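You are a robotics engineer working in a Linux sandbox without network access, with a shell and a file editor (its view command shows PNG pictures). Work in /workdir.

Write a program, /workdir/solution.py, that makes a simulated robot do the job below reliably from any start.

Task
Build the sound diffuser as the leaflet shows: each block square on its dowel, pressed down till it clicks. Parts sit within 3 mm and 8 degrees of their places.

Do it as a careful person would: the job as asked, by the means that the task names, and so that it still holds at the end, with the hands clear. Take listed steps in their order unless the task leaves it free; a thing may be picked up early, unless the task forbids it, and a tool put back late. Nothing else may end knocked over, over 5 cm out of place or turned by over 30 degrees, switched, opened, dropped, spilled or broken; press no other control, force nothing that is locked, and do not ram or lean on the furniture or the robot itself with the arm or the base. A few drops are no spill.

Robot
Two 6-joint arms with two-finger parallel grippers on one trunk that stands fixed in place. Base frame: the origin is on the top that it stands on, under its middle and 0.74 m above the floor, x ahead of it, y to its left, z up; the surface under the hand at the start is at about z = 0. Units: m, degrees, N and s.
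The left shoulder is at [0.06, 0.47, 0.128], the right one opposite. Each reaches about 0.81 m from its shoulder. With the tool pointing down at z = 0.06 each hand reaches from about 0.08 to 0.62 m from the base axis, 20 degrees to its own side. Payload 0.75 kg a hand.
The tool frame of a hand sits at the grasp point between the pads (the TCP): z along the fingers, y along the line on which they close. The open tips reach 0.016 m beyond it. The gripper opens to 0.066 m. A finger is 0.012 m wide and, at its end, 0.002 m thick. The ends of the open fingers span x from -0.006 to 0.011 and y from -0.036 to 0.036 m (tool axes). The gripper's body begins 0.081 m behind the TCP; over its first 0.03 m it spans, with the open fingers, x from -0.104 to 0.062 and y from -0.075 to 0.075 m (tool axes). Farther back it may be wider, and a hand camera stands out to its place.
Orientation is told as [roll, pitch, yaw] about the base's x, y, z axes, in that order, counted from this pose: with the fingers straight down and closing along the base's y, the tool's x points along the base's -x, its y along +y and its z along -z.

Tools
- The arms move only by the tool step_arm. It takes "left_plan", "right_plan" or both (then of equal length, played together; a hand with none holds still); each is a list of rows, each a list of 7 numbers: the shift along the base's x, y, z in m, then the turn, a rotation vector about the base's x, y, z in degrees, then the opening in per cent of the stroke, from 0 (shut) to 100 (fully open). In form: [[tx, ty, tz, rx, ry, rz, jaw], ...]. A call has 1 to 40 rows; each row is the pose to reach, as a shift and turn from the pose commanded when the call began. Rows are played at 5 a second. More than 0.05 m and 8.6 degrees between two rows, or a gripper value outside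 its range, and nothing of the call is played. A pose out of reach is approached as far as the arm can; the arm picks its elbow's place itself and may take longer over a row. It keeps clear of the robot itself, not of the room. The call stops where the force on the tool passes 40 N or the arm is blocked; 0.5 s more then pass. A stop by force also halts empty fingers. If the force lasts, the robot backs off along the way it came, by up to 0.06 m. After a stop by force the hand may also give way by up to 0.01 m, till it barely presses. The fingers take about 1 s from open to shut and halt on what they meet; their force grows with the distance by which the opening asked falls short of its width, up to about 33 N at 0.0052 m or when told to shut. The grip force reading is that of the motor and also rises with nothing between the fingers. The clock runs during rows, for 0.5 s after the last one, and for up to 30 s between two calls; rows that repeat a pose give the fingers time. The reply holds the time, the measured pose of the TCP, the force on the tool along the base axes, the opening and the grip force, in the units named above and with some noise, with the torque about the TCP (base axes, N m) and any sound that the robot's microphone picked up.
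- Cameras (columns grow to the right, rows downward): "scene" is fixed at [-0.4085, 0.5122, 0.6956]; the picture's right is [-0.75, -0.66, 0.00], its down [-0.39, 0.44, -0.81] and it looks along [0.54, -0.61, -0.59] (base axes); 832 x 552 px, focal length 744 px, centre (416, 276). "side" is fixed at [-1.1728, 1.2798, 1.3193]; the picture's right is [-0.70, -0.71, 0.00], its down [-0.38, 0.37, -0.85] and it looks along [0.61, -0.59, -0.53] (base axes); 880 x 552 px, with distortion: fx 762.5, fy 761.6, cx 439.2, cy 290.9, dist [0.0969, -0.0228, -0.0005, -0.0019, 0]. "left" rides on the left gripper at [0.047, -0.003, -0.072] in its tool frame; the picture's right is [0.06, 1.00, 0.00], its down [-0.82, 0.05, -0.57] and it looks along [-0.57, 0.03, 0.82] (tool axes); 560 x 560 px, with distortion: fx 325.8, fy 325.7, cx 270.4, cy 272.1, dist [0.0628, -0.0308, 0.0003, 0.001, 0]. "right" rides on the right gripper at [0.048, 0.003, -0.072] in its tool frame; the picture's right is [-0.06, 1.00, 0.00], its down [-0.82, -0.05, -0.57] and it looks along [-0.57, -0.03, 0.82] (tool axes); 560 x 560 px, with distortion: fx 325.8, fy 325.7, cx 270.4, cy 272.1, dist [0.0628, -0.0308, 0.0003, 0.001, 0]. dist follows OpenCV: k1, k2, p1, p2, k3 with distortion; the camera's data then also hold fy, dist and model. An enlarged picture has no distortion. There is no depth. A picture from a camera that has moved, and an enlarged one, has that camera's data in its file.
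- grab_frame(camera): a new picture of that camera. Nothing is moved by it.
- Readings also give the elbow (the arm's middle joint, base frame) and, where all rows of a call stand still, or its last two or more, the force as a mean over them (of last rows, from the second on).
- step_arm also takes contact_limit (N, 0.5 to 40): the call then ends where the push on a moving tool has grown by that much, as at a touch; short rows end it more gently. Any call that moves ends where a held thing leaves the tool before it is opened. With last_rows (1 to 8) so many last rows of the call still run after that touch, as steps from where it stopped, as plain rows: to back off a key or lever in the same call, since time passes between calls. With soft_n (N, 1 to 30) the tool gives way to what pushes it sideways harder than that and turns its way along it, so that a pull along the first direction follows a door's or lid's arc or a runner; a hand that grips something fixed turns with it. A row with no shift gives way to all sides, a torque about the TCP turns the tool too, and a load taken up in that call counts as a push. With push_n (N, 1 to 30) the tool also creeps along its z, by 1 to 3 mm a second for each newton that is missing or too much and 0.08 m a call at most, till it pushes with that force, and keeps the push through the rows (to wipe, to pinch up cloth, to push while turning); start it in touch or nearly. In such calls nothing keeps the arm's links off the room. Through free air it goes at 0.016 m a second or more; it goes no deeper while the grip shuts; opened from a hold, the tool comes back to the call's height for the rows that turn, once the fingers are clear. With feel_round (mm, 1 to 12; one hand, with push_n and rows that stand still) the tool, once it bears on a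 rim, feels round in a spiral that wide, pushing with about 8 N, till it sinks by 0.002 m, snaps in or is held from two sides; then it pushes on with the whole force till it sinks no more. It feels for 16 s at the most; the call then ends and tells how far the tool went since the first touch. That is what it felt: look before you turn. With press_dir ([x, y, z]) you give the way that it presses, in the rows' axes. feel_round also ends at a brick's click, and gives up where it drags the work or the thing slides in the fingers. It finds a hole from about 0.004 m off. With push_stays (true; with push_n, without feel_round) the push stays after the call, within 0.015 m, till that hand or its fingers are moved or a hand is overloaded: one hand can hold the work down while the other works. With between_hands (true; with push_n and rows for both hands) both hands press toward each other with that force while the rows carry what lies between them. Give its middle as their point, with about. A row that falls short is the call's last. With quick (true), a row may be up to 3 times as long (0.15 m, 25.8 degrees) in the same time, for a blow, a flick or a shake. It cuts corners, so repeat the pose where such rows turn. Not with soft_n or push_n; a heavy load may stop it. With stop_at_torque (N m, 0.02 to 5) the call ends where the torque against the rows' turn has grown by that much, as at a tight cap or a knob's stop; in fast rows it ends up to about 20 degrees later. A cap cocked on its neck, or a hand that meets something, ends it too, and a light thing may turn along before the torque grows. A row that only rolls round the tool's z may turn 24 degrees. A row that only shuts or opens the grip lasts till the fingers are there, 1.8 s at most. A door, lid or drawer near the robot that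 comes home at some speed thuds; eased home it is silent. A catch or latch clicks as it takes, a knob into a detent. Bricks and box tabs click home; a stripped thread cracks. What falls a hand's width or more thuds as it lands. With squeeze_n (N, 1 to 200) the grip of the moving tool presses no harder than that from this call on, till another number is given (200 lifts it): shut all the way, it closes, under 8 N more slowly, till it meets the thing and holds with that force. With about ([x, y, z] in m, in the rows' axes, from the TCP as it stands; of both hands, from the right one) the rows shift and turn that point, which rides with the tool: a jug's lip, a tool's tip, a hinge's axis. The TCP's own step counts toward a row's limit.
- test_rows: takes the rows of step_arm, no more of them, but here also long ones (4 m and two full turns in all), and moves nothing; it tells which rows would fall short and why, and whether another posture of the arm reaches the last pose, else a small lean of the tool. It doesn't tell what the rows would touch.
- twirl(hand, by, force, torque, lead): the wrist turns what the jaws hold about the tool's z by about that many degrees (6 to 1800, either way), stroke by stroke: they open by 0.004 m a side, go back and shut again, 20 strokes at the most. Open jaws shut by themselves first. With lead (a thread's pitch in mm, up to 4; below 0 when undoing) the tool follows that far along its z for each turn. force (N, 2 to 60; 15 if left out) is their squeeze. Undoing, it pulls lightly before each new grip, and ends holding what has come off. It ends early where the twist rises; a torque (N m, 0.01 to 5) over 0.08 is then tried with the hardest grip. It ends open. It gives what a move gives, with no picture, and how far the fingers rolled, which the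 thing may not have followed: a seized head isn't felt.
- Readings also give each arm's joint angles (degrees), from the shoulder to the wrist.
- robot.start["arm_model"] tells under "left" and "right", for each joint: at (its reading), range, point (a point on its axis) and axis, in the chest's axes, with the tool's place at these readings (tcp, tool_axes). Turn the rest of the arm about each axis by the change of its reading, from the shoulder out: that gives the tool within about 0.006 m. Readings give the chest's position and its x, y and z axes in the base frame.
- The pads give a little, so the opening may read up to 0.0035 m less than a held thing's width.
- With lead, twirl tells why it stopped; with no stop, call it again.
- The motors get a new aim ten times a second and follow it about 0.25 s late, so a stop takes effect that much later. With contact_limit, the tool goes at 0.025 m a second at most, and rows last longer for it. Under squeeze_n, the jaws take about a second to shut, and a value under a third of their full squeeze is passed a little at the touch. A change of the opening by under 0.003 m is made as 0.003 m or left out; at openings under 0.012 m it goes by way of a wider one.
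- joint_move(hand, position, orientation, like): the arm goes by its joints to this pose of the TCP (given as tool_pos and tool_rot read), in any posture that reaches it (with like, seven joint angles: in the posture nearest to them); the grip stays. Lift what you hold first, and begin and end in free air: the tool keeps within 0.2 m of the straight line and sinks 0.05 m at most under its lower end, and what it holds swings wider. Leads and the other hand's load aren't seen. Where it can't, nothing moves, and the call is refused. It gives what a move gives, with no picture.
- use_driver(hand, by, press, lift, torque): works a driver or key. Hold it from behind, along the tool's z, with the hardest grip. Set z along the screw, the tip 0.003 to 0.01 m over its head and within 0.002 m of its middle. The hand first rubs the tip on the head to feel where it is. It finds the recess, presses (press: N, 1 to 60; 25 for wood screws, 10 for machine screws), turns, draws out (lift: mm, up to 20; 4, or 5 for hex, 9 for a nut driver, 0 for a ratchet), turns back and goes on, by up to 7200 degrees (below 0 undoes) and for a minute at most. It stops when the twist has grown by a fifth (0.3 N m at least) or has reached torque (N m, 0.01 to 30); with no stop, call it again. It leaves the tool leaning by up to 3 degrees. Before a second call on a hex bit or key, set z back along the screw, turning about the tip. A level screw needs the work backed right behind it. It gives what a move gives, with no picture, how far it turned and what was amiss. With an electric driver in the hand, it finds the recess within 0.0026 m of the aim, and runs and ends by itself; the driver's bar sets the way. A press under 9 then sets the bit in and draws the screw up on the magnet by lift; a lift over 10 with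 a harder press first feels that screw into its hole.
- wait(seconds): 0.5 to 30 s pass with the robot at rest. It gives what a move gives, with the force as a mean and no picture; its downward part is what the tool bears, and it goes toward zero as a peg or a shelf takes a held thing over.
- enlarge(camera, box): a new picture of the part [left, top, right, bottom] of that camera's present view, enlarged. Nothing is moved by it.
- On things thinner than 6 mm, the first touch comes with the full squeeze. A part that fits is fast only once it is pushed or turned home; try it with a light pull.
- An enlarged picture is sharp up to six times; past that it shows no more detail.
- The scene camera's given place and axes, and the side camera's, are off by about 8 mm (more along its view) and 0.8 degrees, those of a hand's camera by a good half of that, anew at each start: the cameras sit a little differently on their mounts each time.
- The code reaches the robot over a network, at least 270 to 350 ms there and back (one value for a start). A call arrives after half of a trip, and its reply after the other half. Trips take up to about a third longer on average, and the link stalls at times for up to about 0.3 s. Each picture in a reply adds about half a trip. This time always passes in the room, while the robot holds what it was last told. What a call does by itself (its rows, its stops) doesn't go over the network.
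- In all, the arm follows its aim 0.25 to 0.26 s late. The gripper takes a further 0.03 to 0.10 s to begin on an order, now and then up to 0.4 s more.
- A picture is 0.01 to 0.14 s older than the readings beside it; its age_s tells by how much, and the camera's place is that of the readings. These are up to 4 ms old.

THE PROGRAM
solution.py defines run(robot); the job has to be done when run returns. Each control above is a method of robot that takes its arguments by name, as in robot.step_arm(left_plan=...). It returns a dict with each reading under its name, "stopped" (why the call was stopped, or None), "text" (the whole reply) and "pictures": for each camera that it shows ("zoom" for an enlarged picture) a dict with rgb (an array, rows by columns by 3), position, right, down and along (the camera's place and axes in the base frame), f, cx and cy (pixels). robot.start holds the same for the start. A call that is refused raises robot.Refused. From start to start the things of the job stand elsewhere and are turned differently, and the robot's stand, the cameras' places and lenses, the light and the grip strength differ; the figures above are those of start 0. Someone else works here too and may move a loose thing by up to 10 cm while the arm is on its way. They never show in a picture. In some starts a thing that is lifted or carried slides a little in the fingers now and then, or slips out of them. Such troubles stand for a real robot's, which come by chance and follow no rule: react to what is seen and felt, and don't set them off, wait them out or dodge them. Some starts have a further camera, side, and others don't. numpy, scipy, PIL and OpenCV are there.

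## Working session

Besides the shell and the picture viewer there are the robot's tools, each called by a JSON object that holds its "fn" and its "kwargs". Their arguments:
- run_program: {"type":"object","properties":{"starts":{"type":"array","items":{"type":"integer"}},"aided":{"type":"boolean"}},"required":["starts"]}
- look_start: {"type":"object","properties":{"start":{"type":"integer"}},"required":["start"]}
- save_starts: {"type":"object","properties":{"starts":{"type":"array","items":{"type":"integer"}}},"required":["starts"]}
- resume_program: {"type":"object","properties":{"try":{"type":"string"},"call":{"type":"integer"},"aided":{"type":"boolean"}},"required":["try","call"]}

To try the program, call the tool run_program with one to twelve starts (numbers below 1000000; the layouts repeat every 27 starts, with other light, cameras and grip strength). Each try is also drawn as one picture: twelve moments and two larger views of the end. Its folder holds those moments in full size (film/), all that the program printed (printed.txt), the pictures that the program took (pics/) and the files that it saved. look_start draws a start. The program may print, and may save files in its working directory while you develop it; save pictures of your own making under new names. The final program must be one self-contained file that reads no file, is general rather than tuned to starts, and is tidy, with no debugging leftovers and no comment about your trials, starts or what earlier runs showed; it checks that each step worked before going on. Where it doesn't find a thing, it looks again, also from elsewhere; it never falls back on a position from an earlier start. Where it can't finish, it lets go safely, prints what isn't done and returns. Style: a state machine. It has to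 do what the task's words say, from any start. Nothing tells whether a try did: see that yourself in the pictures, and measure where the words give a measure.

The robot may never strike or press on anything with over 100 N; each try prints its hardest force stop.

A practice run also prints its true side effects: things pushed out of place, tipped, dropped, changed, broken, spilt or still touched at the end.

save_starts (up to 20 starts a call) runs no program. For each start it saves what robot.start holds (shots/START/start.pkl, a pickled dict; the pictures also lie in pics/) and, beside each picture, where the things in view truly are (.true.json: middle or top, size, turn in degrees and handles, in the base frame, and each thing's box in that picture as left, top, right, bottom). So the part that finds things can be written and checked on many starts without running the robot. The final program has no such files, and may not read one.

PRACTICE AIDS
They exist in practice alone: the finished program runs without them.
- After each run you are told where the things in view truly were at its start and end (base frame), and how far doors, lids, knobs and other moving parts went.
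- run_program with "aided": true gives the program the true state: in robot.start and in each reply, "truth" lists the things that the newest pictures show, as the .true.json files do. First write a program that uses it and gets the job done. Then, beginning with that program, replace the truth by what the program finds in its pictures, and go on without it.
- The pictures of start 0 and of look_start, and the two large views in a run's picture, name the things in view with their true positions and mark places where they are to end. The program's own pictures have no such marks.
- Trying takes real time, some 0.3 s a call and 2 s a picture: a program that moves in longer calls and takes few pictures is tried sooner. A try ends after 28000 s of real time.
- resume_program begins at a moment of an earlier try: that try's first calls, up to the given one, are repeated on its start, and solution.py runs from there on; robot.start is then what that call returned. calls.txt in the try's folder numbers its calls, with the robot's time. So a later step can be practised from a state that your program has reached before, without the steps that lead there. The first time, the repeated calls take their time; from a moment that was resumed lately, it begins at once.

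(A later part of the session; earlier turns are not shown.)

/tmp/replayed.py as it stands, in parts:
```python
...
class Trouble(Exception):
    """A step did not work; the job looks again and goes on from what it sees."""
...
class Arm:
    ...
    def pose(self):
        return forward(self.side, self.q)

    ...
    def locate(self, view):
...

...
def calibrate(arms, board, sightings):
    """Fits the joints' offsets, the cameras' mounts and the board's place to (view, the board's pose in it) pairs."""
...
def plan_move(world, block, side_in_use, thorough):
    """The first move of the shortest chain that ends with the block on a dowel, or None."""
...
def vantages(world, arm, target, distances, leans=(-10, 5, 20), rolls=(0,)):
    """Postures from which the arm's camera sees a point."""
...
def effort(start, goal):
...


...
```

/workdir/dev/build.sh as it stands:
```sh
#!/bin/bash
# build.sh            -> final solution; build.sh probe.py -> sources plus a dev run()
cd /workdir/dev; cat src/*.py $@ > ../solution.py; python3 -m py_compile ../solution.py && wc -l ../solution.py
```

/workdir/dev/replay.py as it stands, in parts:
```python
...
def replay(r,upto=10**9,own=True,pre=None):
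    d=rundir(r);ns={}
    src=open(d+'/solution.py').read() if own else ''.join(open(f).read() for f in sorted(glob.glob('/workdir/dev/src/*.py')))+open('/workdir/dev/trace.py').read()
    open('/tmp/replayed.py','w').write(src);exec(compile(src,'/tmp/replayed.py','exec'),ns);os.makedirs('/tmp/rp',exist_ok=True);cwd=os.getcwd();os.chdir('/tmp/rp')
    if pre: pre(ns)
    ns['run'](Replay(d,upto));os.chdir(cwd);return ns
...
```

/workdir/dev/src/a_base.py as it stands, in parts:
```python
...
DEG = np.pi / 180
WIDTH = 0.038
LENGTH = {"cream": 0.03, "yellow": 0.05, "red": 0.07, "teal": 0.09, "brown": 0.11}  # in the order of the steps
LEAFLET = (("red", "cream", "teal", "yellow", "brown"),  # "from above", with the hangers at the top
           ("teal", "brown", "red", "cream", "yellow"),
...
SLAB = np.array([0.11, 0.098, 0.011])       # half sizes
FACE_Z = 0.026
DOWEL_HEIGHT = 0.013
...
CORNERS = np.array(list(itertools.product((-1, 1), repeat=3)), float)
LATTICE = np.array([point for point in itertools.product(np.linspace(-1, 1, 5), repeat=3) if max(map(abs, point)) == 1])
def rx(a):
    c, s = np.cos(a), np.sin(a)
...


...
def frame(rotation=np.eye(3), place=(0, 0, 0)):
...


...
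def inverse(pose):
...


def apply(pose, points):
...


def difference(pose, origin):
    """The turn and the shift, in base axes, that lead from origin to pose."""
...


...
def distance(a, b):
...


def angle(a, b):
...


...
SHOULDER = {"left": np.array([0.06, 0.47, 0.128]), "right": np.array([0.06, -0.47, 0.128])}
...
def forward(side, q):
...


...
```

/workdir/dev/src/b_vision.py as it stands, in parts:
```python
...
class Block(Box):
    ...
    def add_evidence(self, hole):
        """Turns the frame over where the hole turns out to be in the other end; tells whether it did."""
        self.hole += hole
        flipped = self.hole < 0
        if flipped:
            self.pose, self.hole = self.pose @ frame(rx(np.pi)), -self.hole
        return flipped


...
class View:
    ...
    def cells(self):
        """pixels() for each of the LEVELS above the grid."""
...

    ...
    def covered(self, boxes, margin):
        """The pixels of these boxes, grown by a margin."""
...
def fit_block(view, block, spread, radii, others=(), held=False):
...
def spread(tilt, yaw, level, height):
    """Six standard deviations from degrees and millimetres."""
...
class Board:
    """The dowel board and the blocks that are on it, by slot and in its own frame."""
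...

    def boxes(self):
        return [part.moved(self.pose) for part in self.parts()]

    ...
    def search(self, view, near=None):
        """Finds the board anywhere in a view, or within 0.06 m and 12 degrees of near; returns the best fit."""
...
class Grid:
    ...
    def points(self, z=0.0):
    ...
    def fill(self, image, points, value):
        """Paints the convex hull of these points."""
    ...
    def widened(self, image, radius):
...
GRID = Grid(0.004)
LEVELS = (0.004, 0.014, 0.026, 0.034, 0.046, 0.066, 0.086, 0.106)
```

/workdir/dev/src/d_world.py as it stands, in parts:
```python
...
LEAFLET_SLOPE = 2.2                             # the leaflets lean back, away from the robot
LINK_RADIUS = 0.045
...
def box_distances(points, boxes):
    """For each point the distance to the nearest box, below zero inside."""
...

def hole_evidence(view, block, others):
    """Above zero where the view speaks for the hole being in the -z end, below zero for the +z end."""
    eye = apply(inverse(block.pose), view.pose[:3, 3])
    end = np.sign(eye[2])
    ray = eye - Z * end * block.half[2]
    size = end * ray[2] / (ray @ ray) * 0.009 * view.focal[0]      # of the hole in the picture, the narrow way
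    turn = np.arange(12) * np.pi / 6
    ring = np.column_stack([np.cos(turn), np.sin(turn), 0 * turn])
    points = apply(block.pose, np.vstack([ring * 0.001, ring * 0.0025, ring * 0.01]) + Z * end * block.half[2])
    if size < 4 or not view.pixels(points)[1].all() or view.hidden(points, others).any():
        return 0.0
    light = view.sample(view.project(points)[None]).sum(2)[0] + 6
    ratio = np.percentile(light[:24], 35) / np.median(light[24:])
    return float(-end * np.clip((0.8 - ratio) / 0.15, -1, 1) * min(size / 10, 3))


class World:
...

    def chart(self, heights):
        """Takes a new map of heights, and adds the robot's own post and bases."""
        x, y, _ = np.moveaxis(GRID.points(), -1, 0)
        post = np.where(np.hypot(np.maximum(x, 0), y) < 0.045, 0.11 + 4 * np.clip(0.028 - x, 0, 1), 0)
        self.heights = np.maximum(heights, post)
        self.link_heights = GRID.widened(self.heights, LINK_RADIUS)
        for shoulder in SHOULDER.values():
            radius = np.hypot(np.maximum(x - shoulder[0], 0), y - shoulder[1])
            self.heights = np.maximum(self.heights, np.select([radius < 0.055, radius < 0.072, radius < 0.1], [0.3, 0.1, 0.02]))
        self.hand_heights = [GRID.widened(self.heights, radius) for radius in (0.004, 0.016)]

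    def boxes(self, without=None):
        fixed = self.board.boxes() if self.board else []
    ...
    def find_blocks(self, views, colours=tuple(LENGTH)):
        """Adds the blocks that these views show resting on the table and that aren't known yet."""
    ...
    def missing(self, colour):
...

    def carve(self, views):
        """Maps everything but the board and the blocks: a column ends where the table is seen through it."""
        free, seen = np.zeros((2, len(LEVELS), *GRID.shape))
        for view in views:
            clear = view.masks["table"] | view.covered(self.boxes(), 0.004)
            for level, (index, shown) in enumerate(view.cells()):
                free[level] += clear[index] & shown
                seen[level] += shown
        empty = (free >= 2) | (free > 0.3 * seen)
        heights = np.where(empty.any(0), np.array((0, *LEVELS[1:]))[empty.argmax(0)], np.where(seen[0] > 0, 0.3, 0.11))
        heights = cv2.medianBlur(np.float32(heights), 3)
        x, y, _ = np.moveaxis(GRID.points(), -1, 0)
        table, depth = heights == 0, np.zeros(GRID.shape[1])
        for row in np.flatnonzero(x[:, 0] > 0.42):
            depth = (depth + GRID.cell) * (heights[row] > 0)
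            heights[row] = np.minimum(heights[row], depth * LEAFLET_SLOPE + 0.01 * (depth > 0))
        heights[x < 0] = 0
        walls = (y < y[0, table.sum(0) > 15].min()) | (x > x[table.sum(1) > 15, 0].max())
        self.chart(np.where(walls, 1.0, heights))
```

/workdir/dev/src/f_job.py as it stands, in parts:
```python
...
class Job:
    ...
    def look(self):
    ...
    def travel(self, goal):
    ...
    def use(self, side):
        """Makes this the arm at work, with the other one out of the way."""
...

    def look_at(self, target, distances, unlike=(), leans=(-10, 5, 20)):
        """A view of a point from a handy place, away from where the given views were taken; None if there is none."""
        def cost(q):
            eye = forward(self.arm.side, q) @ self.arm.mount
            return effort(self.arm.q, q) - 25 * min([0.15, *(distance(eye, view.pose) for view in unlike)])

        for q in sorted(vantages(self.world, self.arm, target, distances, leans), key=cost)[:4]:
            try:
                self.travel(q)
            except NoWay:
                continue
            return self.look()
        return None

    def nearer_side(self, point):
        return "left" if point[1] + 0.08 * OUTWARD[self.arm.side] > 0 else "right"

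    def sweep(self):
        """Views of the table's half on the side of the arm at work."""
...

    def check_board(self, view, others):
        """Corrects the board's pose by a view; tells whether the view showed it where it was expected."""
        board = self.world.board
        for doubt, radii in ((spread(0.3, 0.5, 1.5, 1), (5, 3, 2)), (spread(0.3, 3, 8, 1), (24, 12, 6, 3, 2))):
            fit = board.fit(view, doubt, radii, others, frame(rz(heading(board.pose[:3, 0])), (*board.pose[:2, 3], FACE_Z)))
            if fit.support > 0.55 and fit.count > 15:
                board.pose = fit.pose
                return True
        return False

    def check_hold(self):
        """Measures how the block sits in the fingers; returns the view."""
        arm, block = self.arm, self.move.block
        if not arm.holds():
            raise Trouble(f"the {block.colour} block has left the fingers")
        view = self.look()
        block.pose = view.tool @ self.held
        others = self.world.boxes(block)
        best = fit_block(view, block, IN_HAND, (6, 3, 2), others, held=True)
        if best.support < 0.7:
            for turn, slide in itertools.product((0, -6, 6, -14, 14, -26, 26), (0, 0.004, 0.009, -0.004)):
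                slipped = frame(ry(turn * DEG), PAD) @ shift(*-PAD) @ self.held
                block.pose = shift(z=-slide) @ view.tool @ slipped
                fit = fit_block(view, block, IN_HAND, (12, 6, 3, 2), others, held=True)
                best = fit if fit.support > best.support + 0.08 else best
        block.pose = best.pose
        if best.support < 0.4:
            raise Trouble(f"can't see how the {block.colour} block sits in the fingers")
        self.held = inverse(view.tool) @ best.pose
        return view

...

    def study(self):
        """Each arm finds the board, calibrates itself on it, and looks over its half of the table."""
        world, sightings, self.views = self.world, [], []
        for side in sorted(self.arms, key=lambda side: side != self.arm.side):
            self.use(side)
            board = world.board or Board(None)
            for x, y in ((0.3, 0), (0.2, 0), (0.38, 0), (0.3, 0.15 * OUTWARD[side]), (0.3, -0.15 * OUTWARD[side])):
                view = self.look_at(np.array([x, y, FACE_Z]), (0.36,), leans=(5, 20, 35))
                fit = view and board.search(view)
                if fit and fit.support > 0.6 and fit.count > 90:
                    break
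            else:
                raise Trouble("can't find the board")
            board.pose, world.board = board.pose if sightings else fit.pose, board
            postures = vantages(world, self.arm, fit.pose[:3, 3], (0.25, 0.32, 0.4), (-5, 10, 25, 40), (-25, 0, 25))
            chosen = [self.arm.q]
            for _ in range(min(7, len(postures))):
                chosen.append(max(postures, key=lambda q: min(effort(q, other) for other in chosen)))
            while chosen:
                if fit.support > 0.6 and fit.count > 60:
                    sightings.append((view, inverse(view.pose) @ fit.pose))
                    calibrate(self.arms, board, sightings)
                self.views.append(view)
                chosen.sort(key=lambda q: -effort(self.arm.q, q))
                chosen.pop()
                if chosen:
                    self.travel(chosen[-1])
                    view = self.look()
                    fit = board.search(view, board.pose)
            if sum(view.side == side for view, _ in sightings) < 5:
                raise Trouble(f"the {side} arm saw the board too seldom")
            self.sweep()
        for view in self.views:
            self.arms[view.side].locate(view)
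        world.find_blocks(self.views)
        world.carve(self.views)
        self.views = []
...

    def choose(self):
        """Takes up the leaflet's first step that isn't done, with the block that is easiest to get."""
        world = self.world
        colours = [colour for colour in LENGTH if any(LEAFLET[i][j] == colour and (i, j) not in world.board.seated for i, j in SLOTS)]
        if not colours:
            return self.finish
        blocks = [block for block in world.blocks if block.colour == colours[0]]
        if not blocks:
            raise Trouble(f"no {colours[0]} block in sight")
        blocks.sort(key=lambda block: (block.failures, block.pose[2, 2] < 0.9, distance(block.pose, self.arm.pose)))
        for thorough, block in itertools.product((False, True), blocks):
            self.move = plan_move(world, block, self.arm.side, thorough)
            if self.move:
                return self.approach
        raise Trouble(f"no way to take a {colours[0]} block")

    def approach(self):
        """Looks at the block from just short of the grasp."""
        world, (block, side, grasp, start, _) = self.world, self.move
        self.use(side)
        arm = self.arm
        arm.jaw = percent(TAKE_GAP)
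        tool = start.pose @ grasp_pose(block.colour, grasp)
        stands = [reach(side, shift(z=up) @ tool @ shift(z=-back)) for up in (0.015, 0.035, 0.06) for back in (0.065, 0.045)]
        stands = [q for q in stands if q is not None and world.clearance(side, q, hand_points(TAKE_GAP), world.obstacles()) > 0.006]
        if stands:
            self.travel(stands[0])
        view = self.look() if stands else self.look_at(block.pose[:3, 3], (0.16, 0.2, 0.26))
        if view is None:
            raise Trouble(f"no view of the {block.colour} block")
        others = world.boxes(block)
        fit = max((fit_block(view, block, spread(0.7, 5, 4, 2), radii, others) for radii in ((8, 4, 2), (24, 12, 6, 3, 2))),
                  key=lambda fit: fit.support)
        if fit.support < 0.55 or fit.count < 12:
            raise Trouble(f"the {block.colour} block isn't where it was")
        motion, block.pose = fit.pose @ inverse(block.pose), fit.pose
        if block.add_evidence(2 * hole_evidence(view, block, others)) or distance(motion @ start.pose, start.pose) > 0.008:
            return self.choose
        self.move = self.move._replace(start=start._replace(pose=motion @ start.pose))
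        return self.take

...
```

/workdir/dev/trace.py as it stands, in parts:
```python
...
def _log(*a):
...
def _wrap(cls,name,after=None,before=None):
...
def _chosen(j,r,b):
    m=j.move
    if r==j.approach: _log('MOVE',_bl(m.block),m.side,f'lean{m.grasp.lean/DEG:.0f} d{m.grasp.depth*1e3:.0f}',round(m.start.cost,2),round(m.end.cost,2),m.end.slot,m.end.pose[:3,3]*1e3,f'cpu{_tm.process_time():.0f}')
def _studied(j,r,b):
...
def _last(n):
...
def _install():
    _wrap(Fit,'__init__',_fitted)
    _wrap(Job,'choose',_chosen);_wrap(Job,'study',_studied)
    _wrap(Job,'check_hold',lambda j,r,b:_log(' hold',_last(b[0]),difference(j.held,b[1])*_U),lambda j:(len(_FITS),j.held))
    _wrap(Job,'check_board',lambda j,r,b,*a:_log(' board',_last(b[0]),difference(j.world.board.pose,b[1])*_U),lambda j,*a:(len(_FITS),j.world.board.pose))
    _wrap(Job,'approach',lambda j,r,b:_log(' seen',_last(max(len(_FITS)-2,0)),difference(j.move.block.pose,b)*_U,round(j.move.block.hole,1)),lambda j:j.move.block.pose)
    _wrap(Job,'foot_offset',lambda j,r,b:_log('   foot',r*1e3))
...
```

View /workdir/m.png

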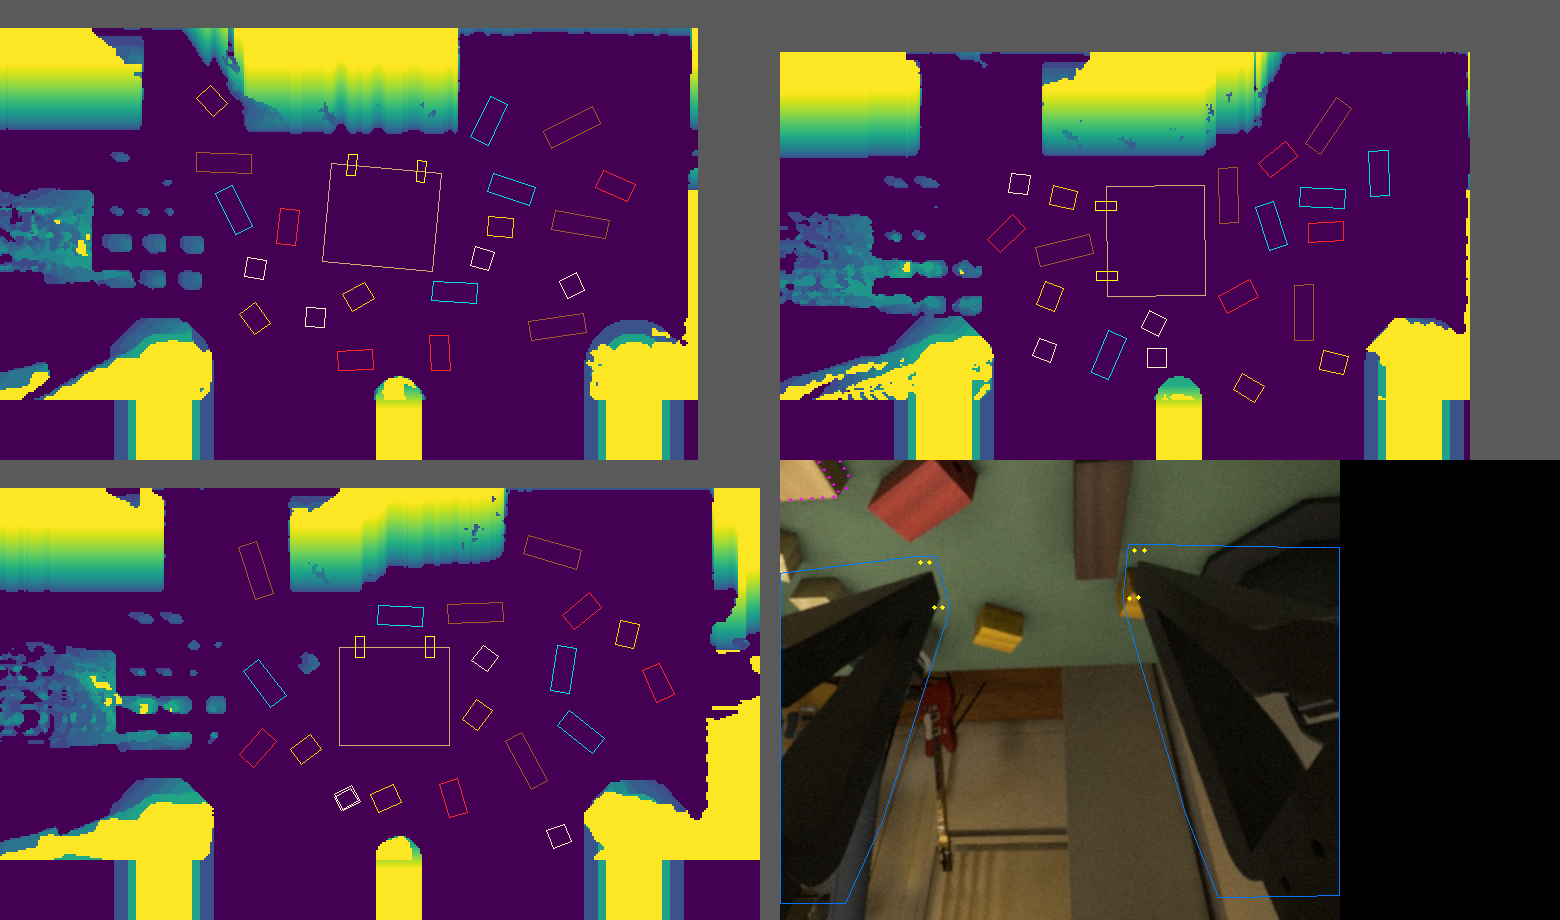

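```bash
cd /workdir/dev; python3 - <<'EOF'
def sub(f,*pairs):
    p='/workdir/dev/src/'+f;s=open(p).read()
    for a,b in zip(pairs[::2],pairs[1::2]):
        assert s.count(a)==1,(f,a,s.count(a));s=s.replace(a,b)
    open(p,'w').write(s)
import inspect
open('ed.py','w').write('''def sub(f,*pairs):
    p=f if f.startswith('/') else '/workdir/dev/src/'+f;s=open(p).read()
    for a,b in zip(pairs[::2],pairs[1::2]):
        assert s.count(a)==1,(f,a,s.count(a));s=s.replace(a,b)
    open(p,'w').write(s)
def between(f,a,b,new):
    p='/workdir/dev/src/'+f;s=open(p).read();assert s.count(a)==1,(a,s.count(a));i=s.index(a);j=s.index(b,i+len(a)) if b else len(s)
    open(p,'w').write(s[:i]+new+s[j:])
''')
from ed import *
sub('a_base.py','FACE_Z = 0.026','FACE_Z = 0.027')
between('d_world.py','    def chart(self','    def boxes(','''    def chart(self, heights):
        """Takes a new map of heights, and puts the robot's own post and bases into it."""
        x, y, _ = np.moveaxis(GRID.points(), -1, 0)
        radius = np.hypot(np.maximum(x, 0), y)
        heights = np.where(radius < 0.06, (radius < 0.045) * (0.11 + 4 * np.clip(0.028 - x, 0, 1)), heights)
        radius = np.hypot(np.maximum(x - SHOULDER["left"][0], 0), abs(y) - SHOULDER["left"][1])
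        heights = np.where((radius < 0.135) & (heights < 1), 0, heights)
        self.link_heights = GRID.widened(heights, LINK_RADIUS)
        self.heights = np.maximum(heights, np.select([radius < 0.055, radius < 0.075, radius < 0.11], [0.3, 0.1, 0.022]))
        self.hand_heights = [GRID.widened(self.heights, radius) for radius in (0.004, 0.016)]

''')
between('d_world.py','    def carve(self',None,'''    def carve(self, views):
        """Maps everything but the board and the blocks: a column ends where the table is seen through it."""
        free, seen = np.zeros((2, len(LEVELS), *GRID.shape))
        for view in views:
            telling = view.masks["table"] | ~view.covered(self.boxes(), 0.004)
            for level, (index, shown) in enumerate(view.cells()):
                free[level] += view.masks["table"][index] & shown
                seen[level] += telling[index] & shown
        empty = free > np.minimum(0.4 * seen, 2 + 0.1 * seen)
        lowest = empty.argmax(0)
        heights = np.float32(np.where(empty.any(0), np.array(LEVELS)[lowest], np.where(seen[0] > 0, 0.3, 0.11)))
        heights[empty.any(0) & (np.take_along_axis(seen.cumsum(0) - seen, lowest[None], 0)[0] == 0)] = 0
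        for box in self.boxes():
            GRID.fill(heights, apply(box.pose, CORNERS * (box.half + 0.008)), 0)
        heights = cv2.morphologyEx(cv2.medianBlur(heights, 3), cv2.MORPH_CLOSE, np.ones((5, 5)))
        x, y, _ = np.moveaxis(GRID.points(), -1, 0)
        table, depth = heights == 0, np.zeros(GRID.shape[1])
        for row in np.flatnonzero(x[:, 0] > 0.44):
            depth = (depth + GRID.cell) * ~table[row]
            heights[row] = np.minimum(depth * LEAFLET_SLOPE, 0.3)
        heights[x < 0] = 0
        walls = (y < y[0, table.sum(0) > 15].min()) | (x > x[table.sum(1) > 15, 0].max())
        self.chart(np.where(walls, 1.0, heights))


''')
sub('d_world.py','''            if box_distances(apply(block.pose, LATTICE * block.half), self.boxes()).min() > -0.006 \\
                    and self.missing(block.colour) > 0:
''','''            core = apply(block.pose, LATTICE * (block.half - 0.007))
            if self.missing(block.colour) > 0 and box_distances(core, self.boxes()).min() > 0:
''','''def hole_evidence(view, block, others):
    """Above zero where the view speaks for the hole being in the -z end, below zero for the +z end."""
    eye = apply(inverse(block.pose), view.pose[:3, 3])
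    end = np.sign(eye[2])
    ray = eye - Z * end * block.half[2]
    size = end * ray[2] / (ray @ ray) * 0.009 * view.focal[0]      # of the hole in the picture, the narrow way
''','''def nearer_end(camera, block):
    """Which end of a block faces a camera, and the angle that a hole there would take up, the narrow way."""
    eye = apply(inverse(block.pose), camera[:3, 3])
    end = np.sign(eye[2])
    ray = eye - Z * end * block.half[2]
    return end, HOLE * end * ray[2] / (ray @ ray)


def hole_evidence(view, block, others):
    """Above zero where the view speaks for the hole being in the -z end, below zero for the +z end."""
    end, size = nearer_end(view.pose, block)
    size *= view.focal[0]
''')
sub('a_base.py','WIDTH = 0.038\n','WIDTH = 0.038\nHOLE = 0.009\n')
between('f_job.py','    def look_at(','    def nearer_side','''    def look_from(self, postures, cost):
        """A view from the cheapest of these postures that the arm gets to; None if there is none."""
        for q in sorted(postures, key=cost)[:5]:
            try:
                self.travel(q)
            except NoWay:
                continue
            return self.look()
        return None

    def look_at(self, target, distances, unlike=(), leans=(-10, 5, 20)):
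        """A view of a point from a handy place, away from where the given views were taken."""
        def cost(q):
            eye = forward(self.arm.side, q) @ self.arm.mount
            return effort(self.arm.q, q) - 25 * min([0.15, *(distance(eye, view.pose) for view in unlike)])

        return self.look_from(vantages(self.world, self.arm, target, distances, leans), cost)

''')
between('f_job.py','    def study(self)','    def choose(','''    def study(self):
        """Each arm finds the board, calibrates itself on it, and looks over its half of the table."""
        world, sightings, self.views = self.world, [], []
        for side in sorted(self.arms, key=lambda side: side != self.arm.side):
            self.use(side)
            view, fit = self.find_board()
            postures = vantages(world, self.arm, fit.pose[:3, 3], (0.25, 0.32, 0.4), (-5, 10, 25, 40), (-25, 0, 25))
            tried = []
            while view and len(tried) < 14:
                tried.append(self.arm.q)
                self.views.append(view)
                if fit.support > 0.6 and fit.count > 60:
                    sightings.append((view, inverse(view.pose) @ fit.pose))
                    calibrate(self.arms, world.board, sightings)
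                if sum(seen.side == side for seen, _ in sightings) == 8:
                    break
                view = self.look_from(postures, lambda q: 0.3 * effort(self.arm.q, q) - min(effort(q, old) for old in tried))
                fit = view and world.board.search(view, world.board.pose)
            else:
                raise Trouble(f"the {side} arm saw the board too seldom")
            self.sweep()
        for view in self.views:
            self.arms[view.side].locate(view)
        world.find_blocks(self.views)
        world.carve(self.views)
        self.views = []
        return self.choose

''')
sub('f_job.py','''    def check_board(self''','''    def find_board(self):
        """Looks for the board anywhere in front of the robot; returns the view and the fit."""
        board = self.world.board or Board(None)
        for x, y in ((0.3, 0), (0.2, 0), (0.38, 0), (0.3, 0.15), (0.3, -0.15)):
            view = self.look_at(np.array([x, y, FACE_Z]), (0.36,), leans=(5, 20, 35))
            fit = view and board.search(view)
            if fit and fit.support > 0.6 and fit.count > 90:
                board.pose = fit.pose if board.pose is None else board.pose
                self.world.board = board
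                return view, fit
        raise Trouble("can't find the board")

    def check_board(self''','''        for thorough, block in itertools.product((False, True), blocks):
            self.move = plan_move(world, block, self.arm.side, thorough)
            if self.move:
                return self.approach
        raise Trouble(f"no way to take a {colours[0]} block")
''','''        for thorough, block in itertools.product((False, True), blocks):
            self.move = plan_move(world, block, self.arm.side, thorough)
            if self.move:
                return self.approach if block.hole >= 1 or abs(block.pose[2, 2]) > 0.7 else self.peek
        raise Trouble(f"no way to take a {colours[0]} block")

    def peek(self):
        """Looks at an end of a lying block, to learn which one has the hole."""
        block = self.move.block
        self.use(self.move.side)

        def cost(q):
            eye = forward(self.arm.side, q) @ self.arm.mount
            end, size = nearer_end(eye, block)
            sight_line = np.linspace(apply(block.pose, Z * end * block.half[2]), eye[:3, 3], 20)
            screened = box_distances(sight_line, self.world.boxes(block)).min() < 0.008
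            return effort(self.arm.q, q) - 300 * min(size, 0.03) + 20 * screened

        view = self.look_from(vantages(self.world, self.arm, block.pose[:3, 3], (0.18, 0.24), (10, 22, 34)), cost)
        if view:
            self.relocate(view, block)
        block.hole = max(block.hole, 1)
        return self.choose
''','''        others = world.boxes(block)
        fit = max((fit_block(view, block, spread(0.7, 5, 4, 2), radii, others) for radii in ((8, 4, 2), (24, 12, 6, 3, 2))),
                  key=lambda fit: fit.support)
        if fit.support < 0.55 or fit.count < 12:
            raise Trouble(f"the {block.colour} block isn't where it was")
        motion, block.pose = fit.pose @ inverse(block.pose), fit.pose
        if block.add_evidence(2 * hole_evidence(view, block, others)) or distance(motion @ start.pose, start.pose) > 0.008:
            return self.choose
        self.move = self.move._replace(start=start._replace(pose=motion @ start.pose))
''','''        before = block.pose
        self.relocate(view, block)
        if distance(block.pose, before) > 0.008 or angle(block.pose, before) > 10 * DEG:
            return self.choose
        self.move = self.move._replace(start=start._replace(pose=block.pose @ inverse(before) @ start.pose))
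''','''    def check_hold(self):''','''    def relocate(self, view, block):
        """Corrects a loose block's pose, and which end has the hole, by a close view."""
        others = self.world.boxes(block)
        fit = max((fit_block(view, block, spread(0.7, 5, 4, 2), radii, others) for radii in ((8, 4, 2), (24, 12, 6, 3, 2))),
                  key=lambda fit: fit.support)
        if fit.support < 0.55 or fit.count < 12:
            raise Trouble(f"the {block.colour} block isn't where it was")
        block.pose, block.hole = fit.pose, min(block.hole, 2)
        block.add_evidence(2 * hole_evidence(view, block, others))

    def check_hold(self):''')
sub('b_vision.py','''; tells whether it did."""
        self.hole += hole
        flipped = self.hole < 0
        if flipped:
            self.pose, self.hole = self.pose @ frame(rx(np.pi)), -self.hole
        return flipped
''','''."""
        self.hole += hole
        if self.hole < 0:
            self.pose, self.hole = self.pose @ frame(rx(np.pi)), -self.hole
''')
sub('/workdir/dev/trace.py','''    _wrap(Job,'approach',lambda j,r,b:_log(' seen',_last(max(len(_FITS)-2,0)),difference(j.move.block.pose,b)*_U,round(j.move.block.hole,1)),lambda j:j.move.block.pose)''',
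'''    _wrap(Job,'relocate',lambda j,r,b,v,k:_log(' seen',_last(max(len(_FITS)-2,0)),difference(k.pose,b)*_U,round(k.hole,1)),lambda j,v,k:k.pose)''',"if r==j.approach:","if r in(j.approach,j.peek):")
EOF
./build.sh trace.py
```

```text
1458 ../solution.py
```

{"fn": "run_program", "kwargs": {"starts": [0,7,14,16]}}

```text
start 0: the program ran to its end; ended at 159 s after 64 calls; force stops 0; side effects: none; picture: runs/015_start0/film.png
truly, at the start (base frame, m): dowel board middle [0.336, 0.01, 0.02], turned -90.0 degrees; cream block middle [0.392, 0.184, 0.015], turned 127.0 degrees; cream block middle [0.4, -0.17, 0.015], turned -36.0 degrees; cream block middle [0.121, 0.105, 0.015], turned -60.0 degrees; cream block middle [0.046, -0.321, 0.015], turned -71.0 degrees; yellow block middle [0.451, -0.455, 0.019], turned -12.0 degrees; yellow block middle [0.121, 0.025, 0.019], turned 114.0 degrees; yellow block middle [0.289, -0.156, 0.019], turned -35.0 degrees; yellow block middle [0.217, 0.187, 0.019], turned 126.0 degrees; red block middle [0.123, -0.111, 0.019], turned -164.0 degrees; red block middle [0.498, -0.364, 0.019], turned -50.0 degrees; red block middle [0.356, -0.516, 0.019], turned -156.0 degrees; red block middle [0.221, 0.279, 0.019], turned -41.0 degrees; teal block middle [0.484, -0.003, 0.019], turned -93.0 degrees; teal block middle [0.348, 0.27, 0.019], turned -142.0 degrees; teal block middle [0.258, -0.365, 0.019], turned 51.0 degrees
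truly, at the end (base frame, m): dowel board middle [0.336, 0.01, 0.02], turned -90.0 degrees; cream block middle [0.392, 0.184, 0.015], turned 127.0 degrees; cream block middle [0.4, -0.17, 0.015], turned -36.0 degrees; cream block middle [0.121, 0.105, 0.015], turned -60.0 degrees; cream block middle [0.046, -0.321, 0.015], turned -71.0 degrees; yellow block middle [0.451, -0.455, 0.019], turned -12.0 degrees; yellow block middle [0.121, 0.025, 0.019], turned 114.0 degrees; yellow block middle [0.289, -0.156, 0.019], turned -35.0 degrees; yellow block middle [0.217, 0.187, 0.019], turned 126.0 degrees; red block middle [0.123, -0.111, 0.019], turned -164.0 degrees; red block middle [0.498, -0.364, 0.019], turned -50.0 degrees; red block middle [0.356, -0.516, 0.019], turned -156.0 degrees; red block middle [0.221, 0.279, 0.019], turned -41.0 degrees; teal block middle [0.484, -0.003, 0.019], turned -93.0 degrees; teal block middle [0.348, 0.27, 0.019], turned -142.0 degrees; teal block middle [0.258, -0.365, 0.019], turned 51.0 degrees
[64] choose: no way to take a cream block
seated 0 cpu 29

start 7: the program ran to its end; ended at 156 s after 65 calls; force stops 0; side effects: none; picture: runs/015_start7/film.png
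truly, at the start (base frame, m): dowel board middle [0.377, 0.038, 0.02], turned -94.0 degrees; cream block middle [0.164, 0.169, 0.015], turned -92.0 degrees; cream block middle [0.234, -0.343, 0.015], turned -63.0 degrees; cream block middle [0.259, 0.291, 0.015], turned 82.0 degrees; cream block middle [0.285, -0.163, 0.015], turned -106.0 degrees; yellow block middle [0.348, -0.197, 0.019], turned -93.0 degrees; yellow block middle [0.159, 0.288, 0.019], turned 37.0 degrees; yellow block middle [0.206, 0.085, 0.019], turned 122.0 degrees; yellow block middle [0.594, 0.381, 0.019], turned 45.0 degrees; red block middle [0.078, 0.088, 0.019], turned -86.0 degrees; red block middle [0.433, -0.425, 0.019], turned -113.0 degrees; red block middle [0.098, -0.083, 0.019], turned -177.0 degrees; red block middle [0.342, 0.227, 0.019], turned -5.0 degrees; teal block middle [0.423, -0.216, 0.019], turned -107.0 degrees; teal block middle [0.375, 0.331, 0.019], turned -153.0 degrees; teal block middle [0.56, -0.174, 0.019], turned 155.0 degrees
truly, at the end (base frame, m): dowel board middle [0.377, 0.038, 0.02], turned -94.0 degrees; cream block middle [0.164, 0.169, 0.015], turned -92.0 degrees; cream block middle [0.234, -0.343, 0.015], turned -63.0 degrees; cream block middle [0.285, -0.163, 0.015], turned -106.0 degrees; yellow block middle [0.348, -0.197, 0.019], turned -93.0 degrees; yellow block middle [0.159, 0.288, 0.019], turned 37.0 degrees; yellow block middle [0.206, 0.085, 0.019], turned 122.0 degrees; yellow block middle [0.594, 0.381, 0.019], turned 45.0 degrees; red block middle [0.078, 0.088, 0.019], turned -86.0 degrees; red block middle [0.433, -0.425, 0.019], turned -113.0 degrees; red block middle [0.098, -0.083, 0.019], turned -177.0 degrees;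 red block middle [0.342, 0.227, 0.019], turned -5.0 degrees; teal block middle [0.423, -0.216, 0.019], turned -107.0 degrees; teal block middle [0.375, 0.331, 0.019], turned -153.0 degrees; teal block middle [0.56, -0.174, 0.019], turned 155.0 degrees; teal block middle [0.218, -0.11, 0.019], turned -92.0 degrees
[65] choose: no way to take a cream block
seated 0 cpu 34

start 14: the program ran to its end; ended at 182 s after 64 calls; force stops 0; side effects: none; picture: runs/015_start14/film.png
truly, at the start (base frame, m): dowel board middle [0.313, 0.057, 0.02], turned 1.0 degrees; cream block middle [0.428, 0.319, 0.015], turned 174.0 degrees; cream block middle [0.081, 0.041, 0.015], turned 180.0 degrees; cream block middle [0.096, 0.266, 0.015], turned -20.0 degrees; cream block middle [0.148, 0.05, 0.015], turned 152.0 degrees; yellow block middle [0.021, -0.139, 0.019], turned 59.0 degrees; yellow block middle [0.401, 0.231, 0.019], turned -103.0 degrees; yellow block middle [0.071, -0.308, 0.019], turned 77.0 degrees; yellow block middle [0.2, 0.258, 0.019], turned 158.0 degrees; red block middle [0.202, -0.117, 0.019], turned 119.0 degrees; red block middle [0.474, -0.196, 0.019], turned -51.0 degrees; red block middle [0.329, -0.292, 0.019], turned 92.0 degrees; red block middle [0.328, 0.346, 0.019], turned 134.0 degrees; teal block middle [0.449, -0.401, 0.019], turned -178.0 degrees; teal block middle [0.083, 0.141, 0.019], turned 156.0 degrees; teal block middle [0.34, -0.182, 0.019], turned 18.0 degrees
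truly, at the end (base frame, m): dowel board middle [0.313, 0.057, 0.02], turned 1.0 degrees; cream block middle [0.428, 0.319, 0.015], turned 174.0 degrees; cream block middle [0.081, 0.041, 0.015], turned 180.0 degrees; cream block middle [0.096, 0.266, 0.015], turned -20.0 degrees; cream block middle [0.148, 0.05, 0.015], turned 152.0 degrees; yellow block middle [0.021, -0.139, 0.019], turned 59.0 degrees; yellow block middle [0.401, 0.231, 0.019], turned -103.0 degrees; yellow block middle [0.071, -0.308, 0.019], turned 77.0 degrees; yellow block middle [0.2, 0.258, 0.019], turned 158.0 degrees; red block middle [0.202, -0.117, 0.019], turned 119.0 degrees; red block middle [0.474, -0.196, 0.019], turned -51.0 degrees; red block middle [0.329, -0.292, 0.019], turned 92.0 degrees; red block middle [0.328, 0.346, 0.019], turned 134.0 degrees; teal block middle [0.449, -0.401, 0.019], turned -178.0 degrees; teal block middle [0.083, 0.141, 0.019], turned 156.0 degrees; teal block middle [0.34, -0.182, 0.019], turned 18.0 degrees
[64] choose: no way to take a cream block
seated 0 cpu 33

start 16: the program ran to its end; ended at 163 s after 64 calls; force stops 0; side effects: none; picture: runs/015_start16/film.png
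truly, at the start (base frame, m): dowel board middle [0.195, 0.021, 0.02], turned -17.0 degrees; cream block middle [0.48, 0.113, 0.015], turned -93.0 degrees; cream block middle [0.179, -0.177, 0.015], turned -137.0 degrees; cream block middle [0.225, 0.221, 0.015], turned -99.0 degrees; cream block middle [0.389, -0.107, 0.015], turned -106.0 degrees; yellow block middle [0.047, -0.253, 0.019], turned 67.0 degrees; yellow block middle [0.479, 0.012, 0.019], turned -146.0 degrees; yellow block middle [0.086, -0.171, 0.019], turned 160.0 degrees; yellow block middle [0.331, 0.22, 0.019], turned -62.0 degrees; red block middle [0.269, -0.309, 0.019], turned -103.0 degrees; red block middle [0.51, -0.295, 0.019], turned 94.0 degrees; red block middle [0.187, -0.405, 0.019], turned -69.0 degrees; red block middle [0.427, 0.233, 0.019], turned -74.0 degrees; teal block middle [0.416, -0.216, 0.019], turned 85.0 degrees; teal block middle [0.401, 0.071, 0.019], turned 131.0 degrees; teal block middle [0.526, -0.416, 0.019], turned 104.0 degrees
truly, at the end (base frame, m): dowel board middle [0.195, 0.021, 0.02], turned -17.0 degrees; cream block middle [0.48, 0.113, 0.015], turned -93.0 degrees; cream block middle [0.179, -0.177, 0.015], turned -137.0 degrees; cream block middle [0.225, 0.221, 0.015], turned -99.0 degrees; cream block middle [0.389, -0.107, 0.015], turned -106.0 degrees; yellow block middle [0.047, -0.253, 0.019], turned 67.0 degrees; yellow block middle [0.479, 0.012, 0.019], turned -146.0 degrees; yellow block middle [0.086, -0.171, 0.019], turned 160.0 degrees; yellow block middle [0.331, 0.22, 0.019], turned -62.0 degrees; red block middle [0.269, -0.309, 0.019], turned -103.0 degrees; red block middle [0.51, -0.295, 0.019], turned 94.0 degrees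; red block middle [0.187, -0.405, 0.019], turned -69.0 degrees; red block middle [0.427, 0.233, 0.019], turned -74.0 degrees; teal block middle [0.416, -0.216, 0.019], turned 85.0 degrees; teal block middle [0.401, 0.071, 0.019], turned 131.0 degrees; teal block middle [0.526, -0.416, 0.019], turned 104.0 degrees
[64] choose: no way to take a cream block
seated 0 cpu 30
```

```bash
cd /workdir; ls dev dev/src runs; wc -l dev/src/*.py
```

```text
dev:
a1.py
a2.py
a3.py
a4.py
a5.py
a6.py
a7.py
a8.py
arm0.py
build.sh
col.py
e1.py
e2.py
e3.py
ed.py
hm.py
kin.py
lib.py
p1.py
p2.py
p3.py
p4.py
pnp0.pkl
pnp4.pkl
replay.py
show.py
src
stop.py
t1.py
t2.py
t3.py
t4.py
t5.py
t6.py
t7.py
trace.py
vis0.py

dev/src:
a_base.py
b_vision.py
c_arm.py
d_world.py
e_plan.py
f_job.py

runs:
002_start0
003_start0
004_start0
004_start4
005_start0
006_start0
007_start0
007_start5
008_start0
009_start0
010_start0
010_start3
010_start7
011_start0
012_start0
013_start7
014_start0
014_start14
014_start16
014_start7
015_start0
015_start14
015_start16
015_start7
  176 dev/src/a_base.py
  323 dev/src/b_vision.py
  181 dev/src/c_arm.py
  202 dev/src/d_world.py
  164 dev/src/e_plan.py
  346 dev/src/f_job.py
 1392 total
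```

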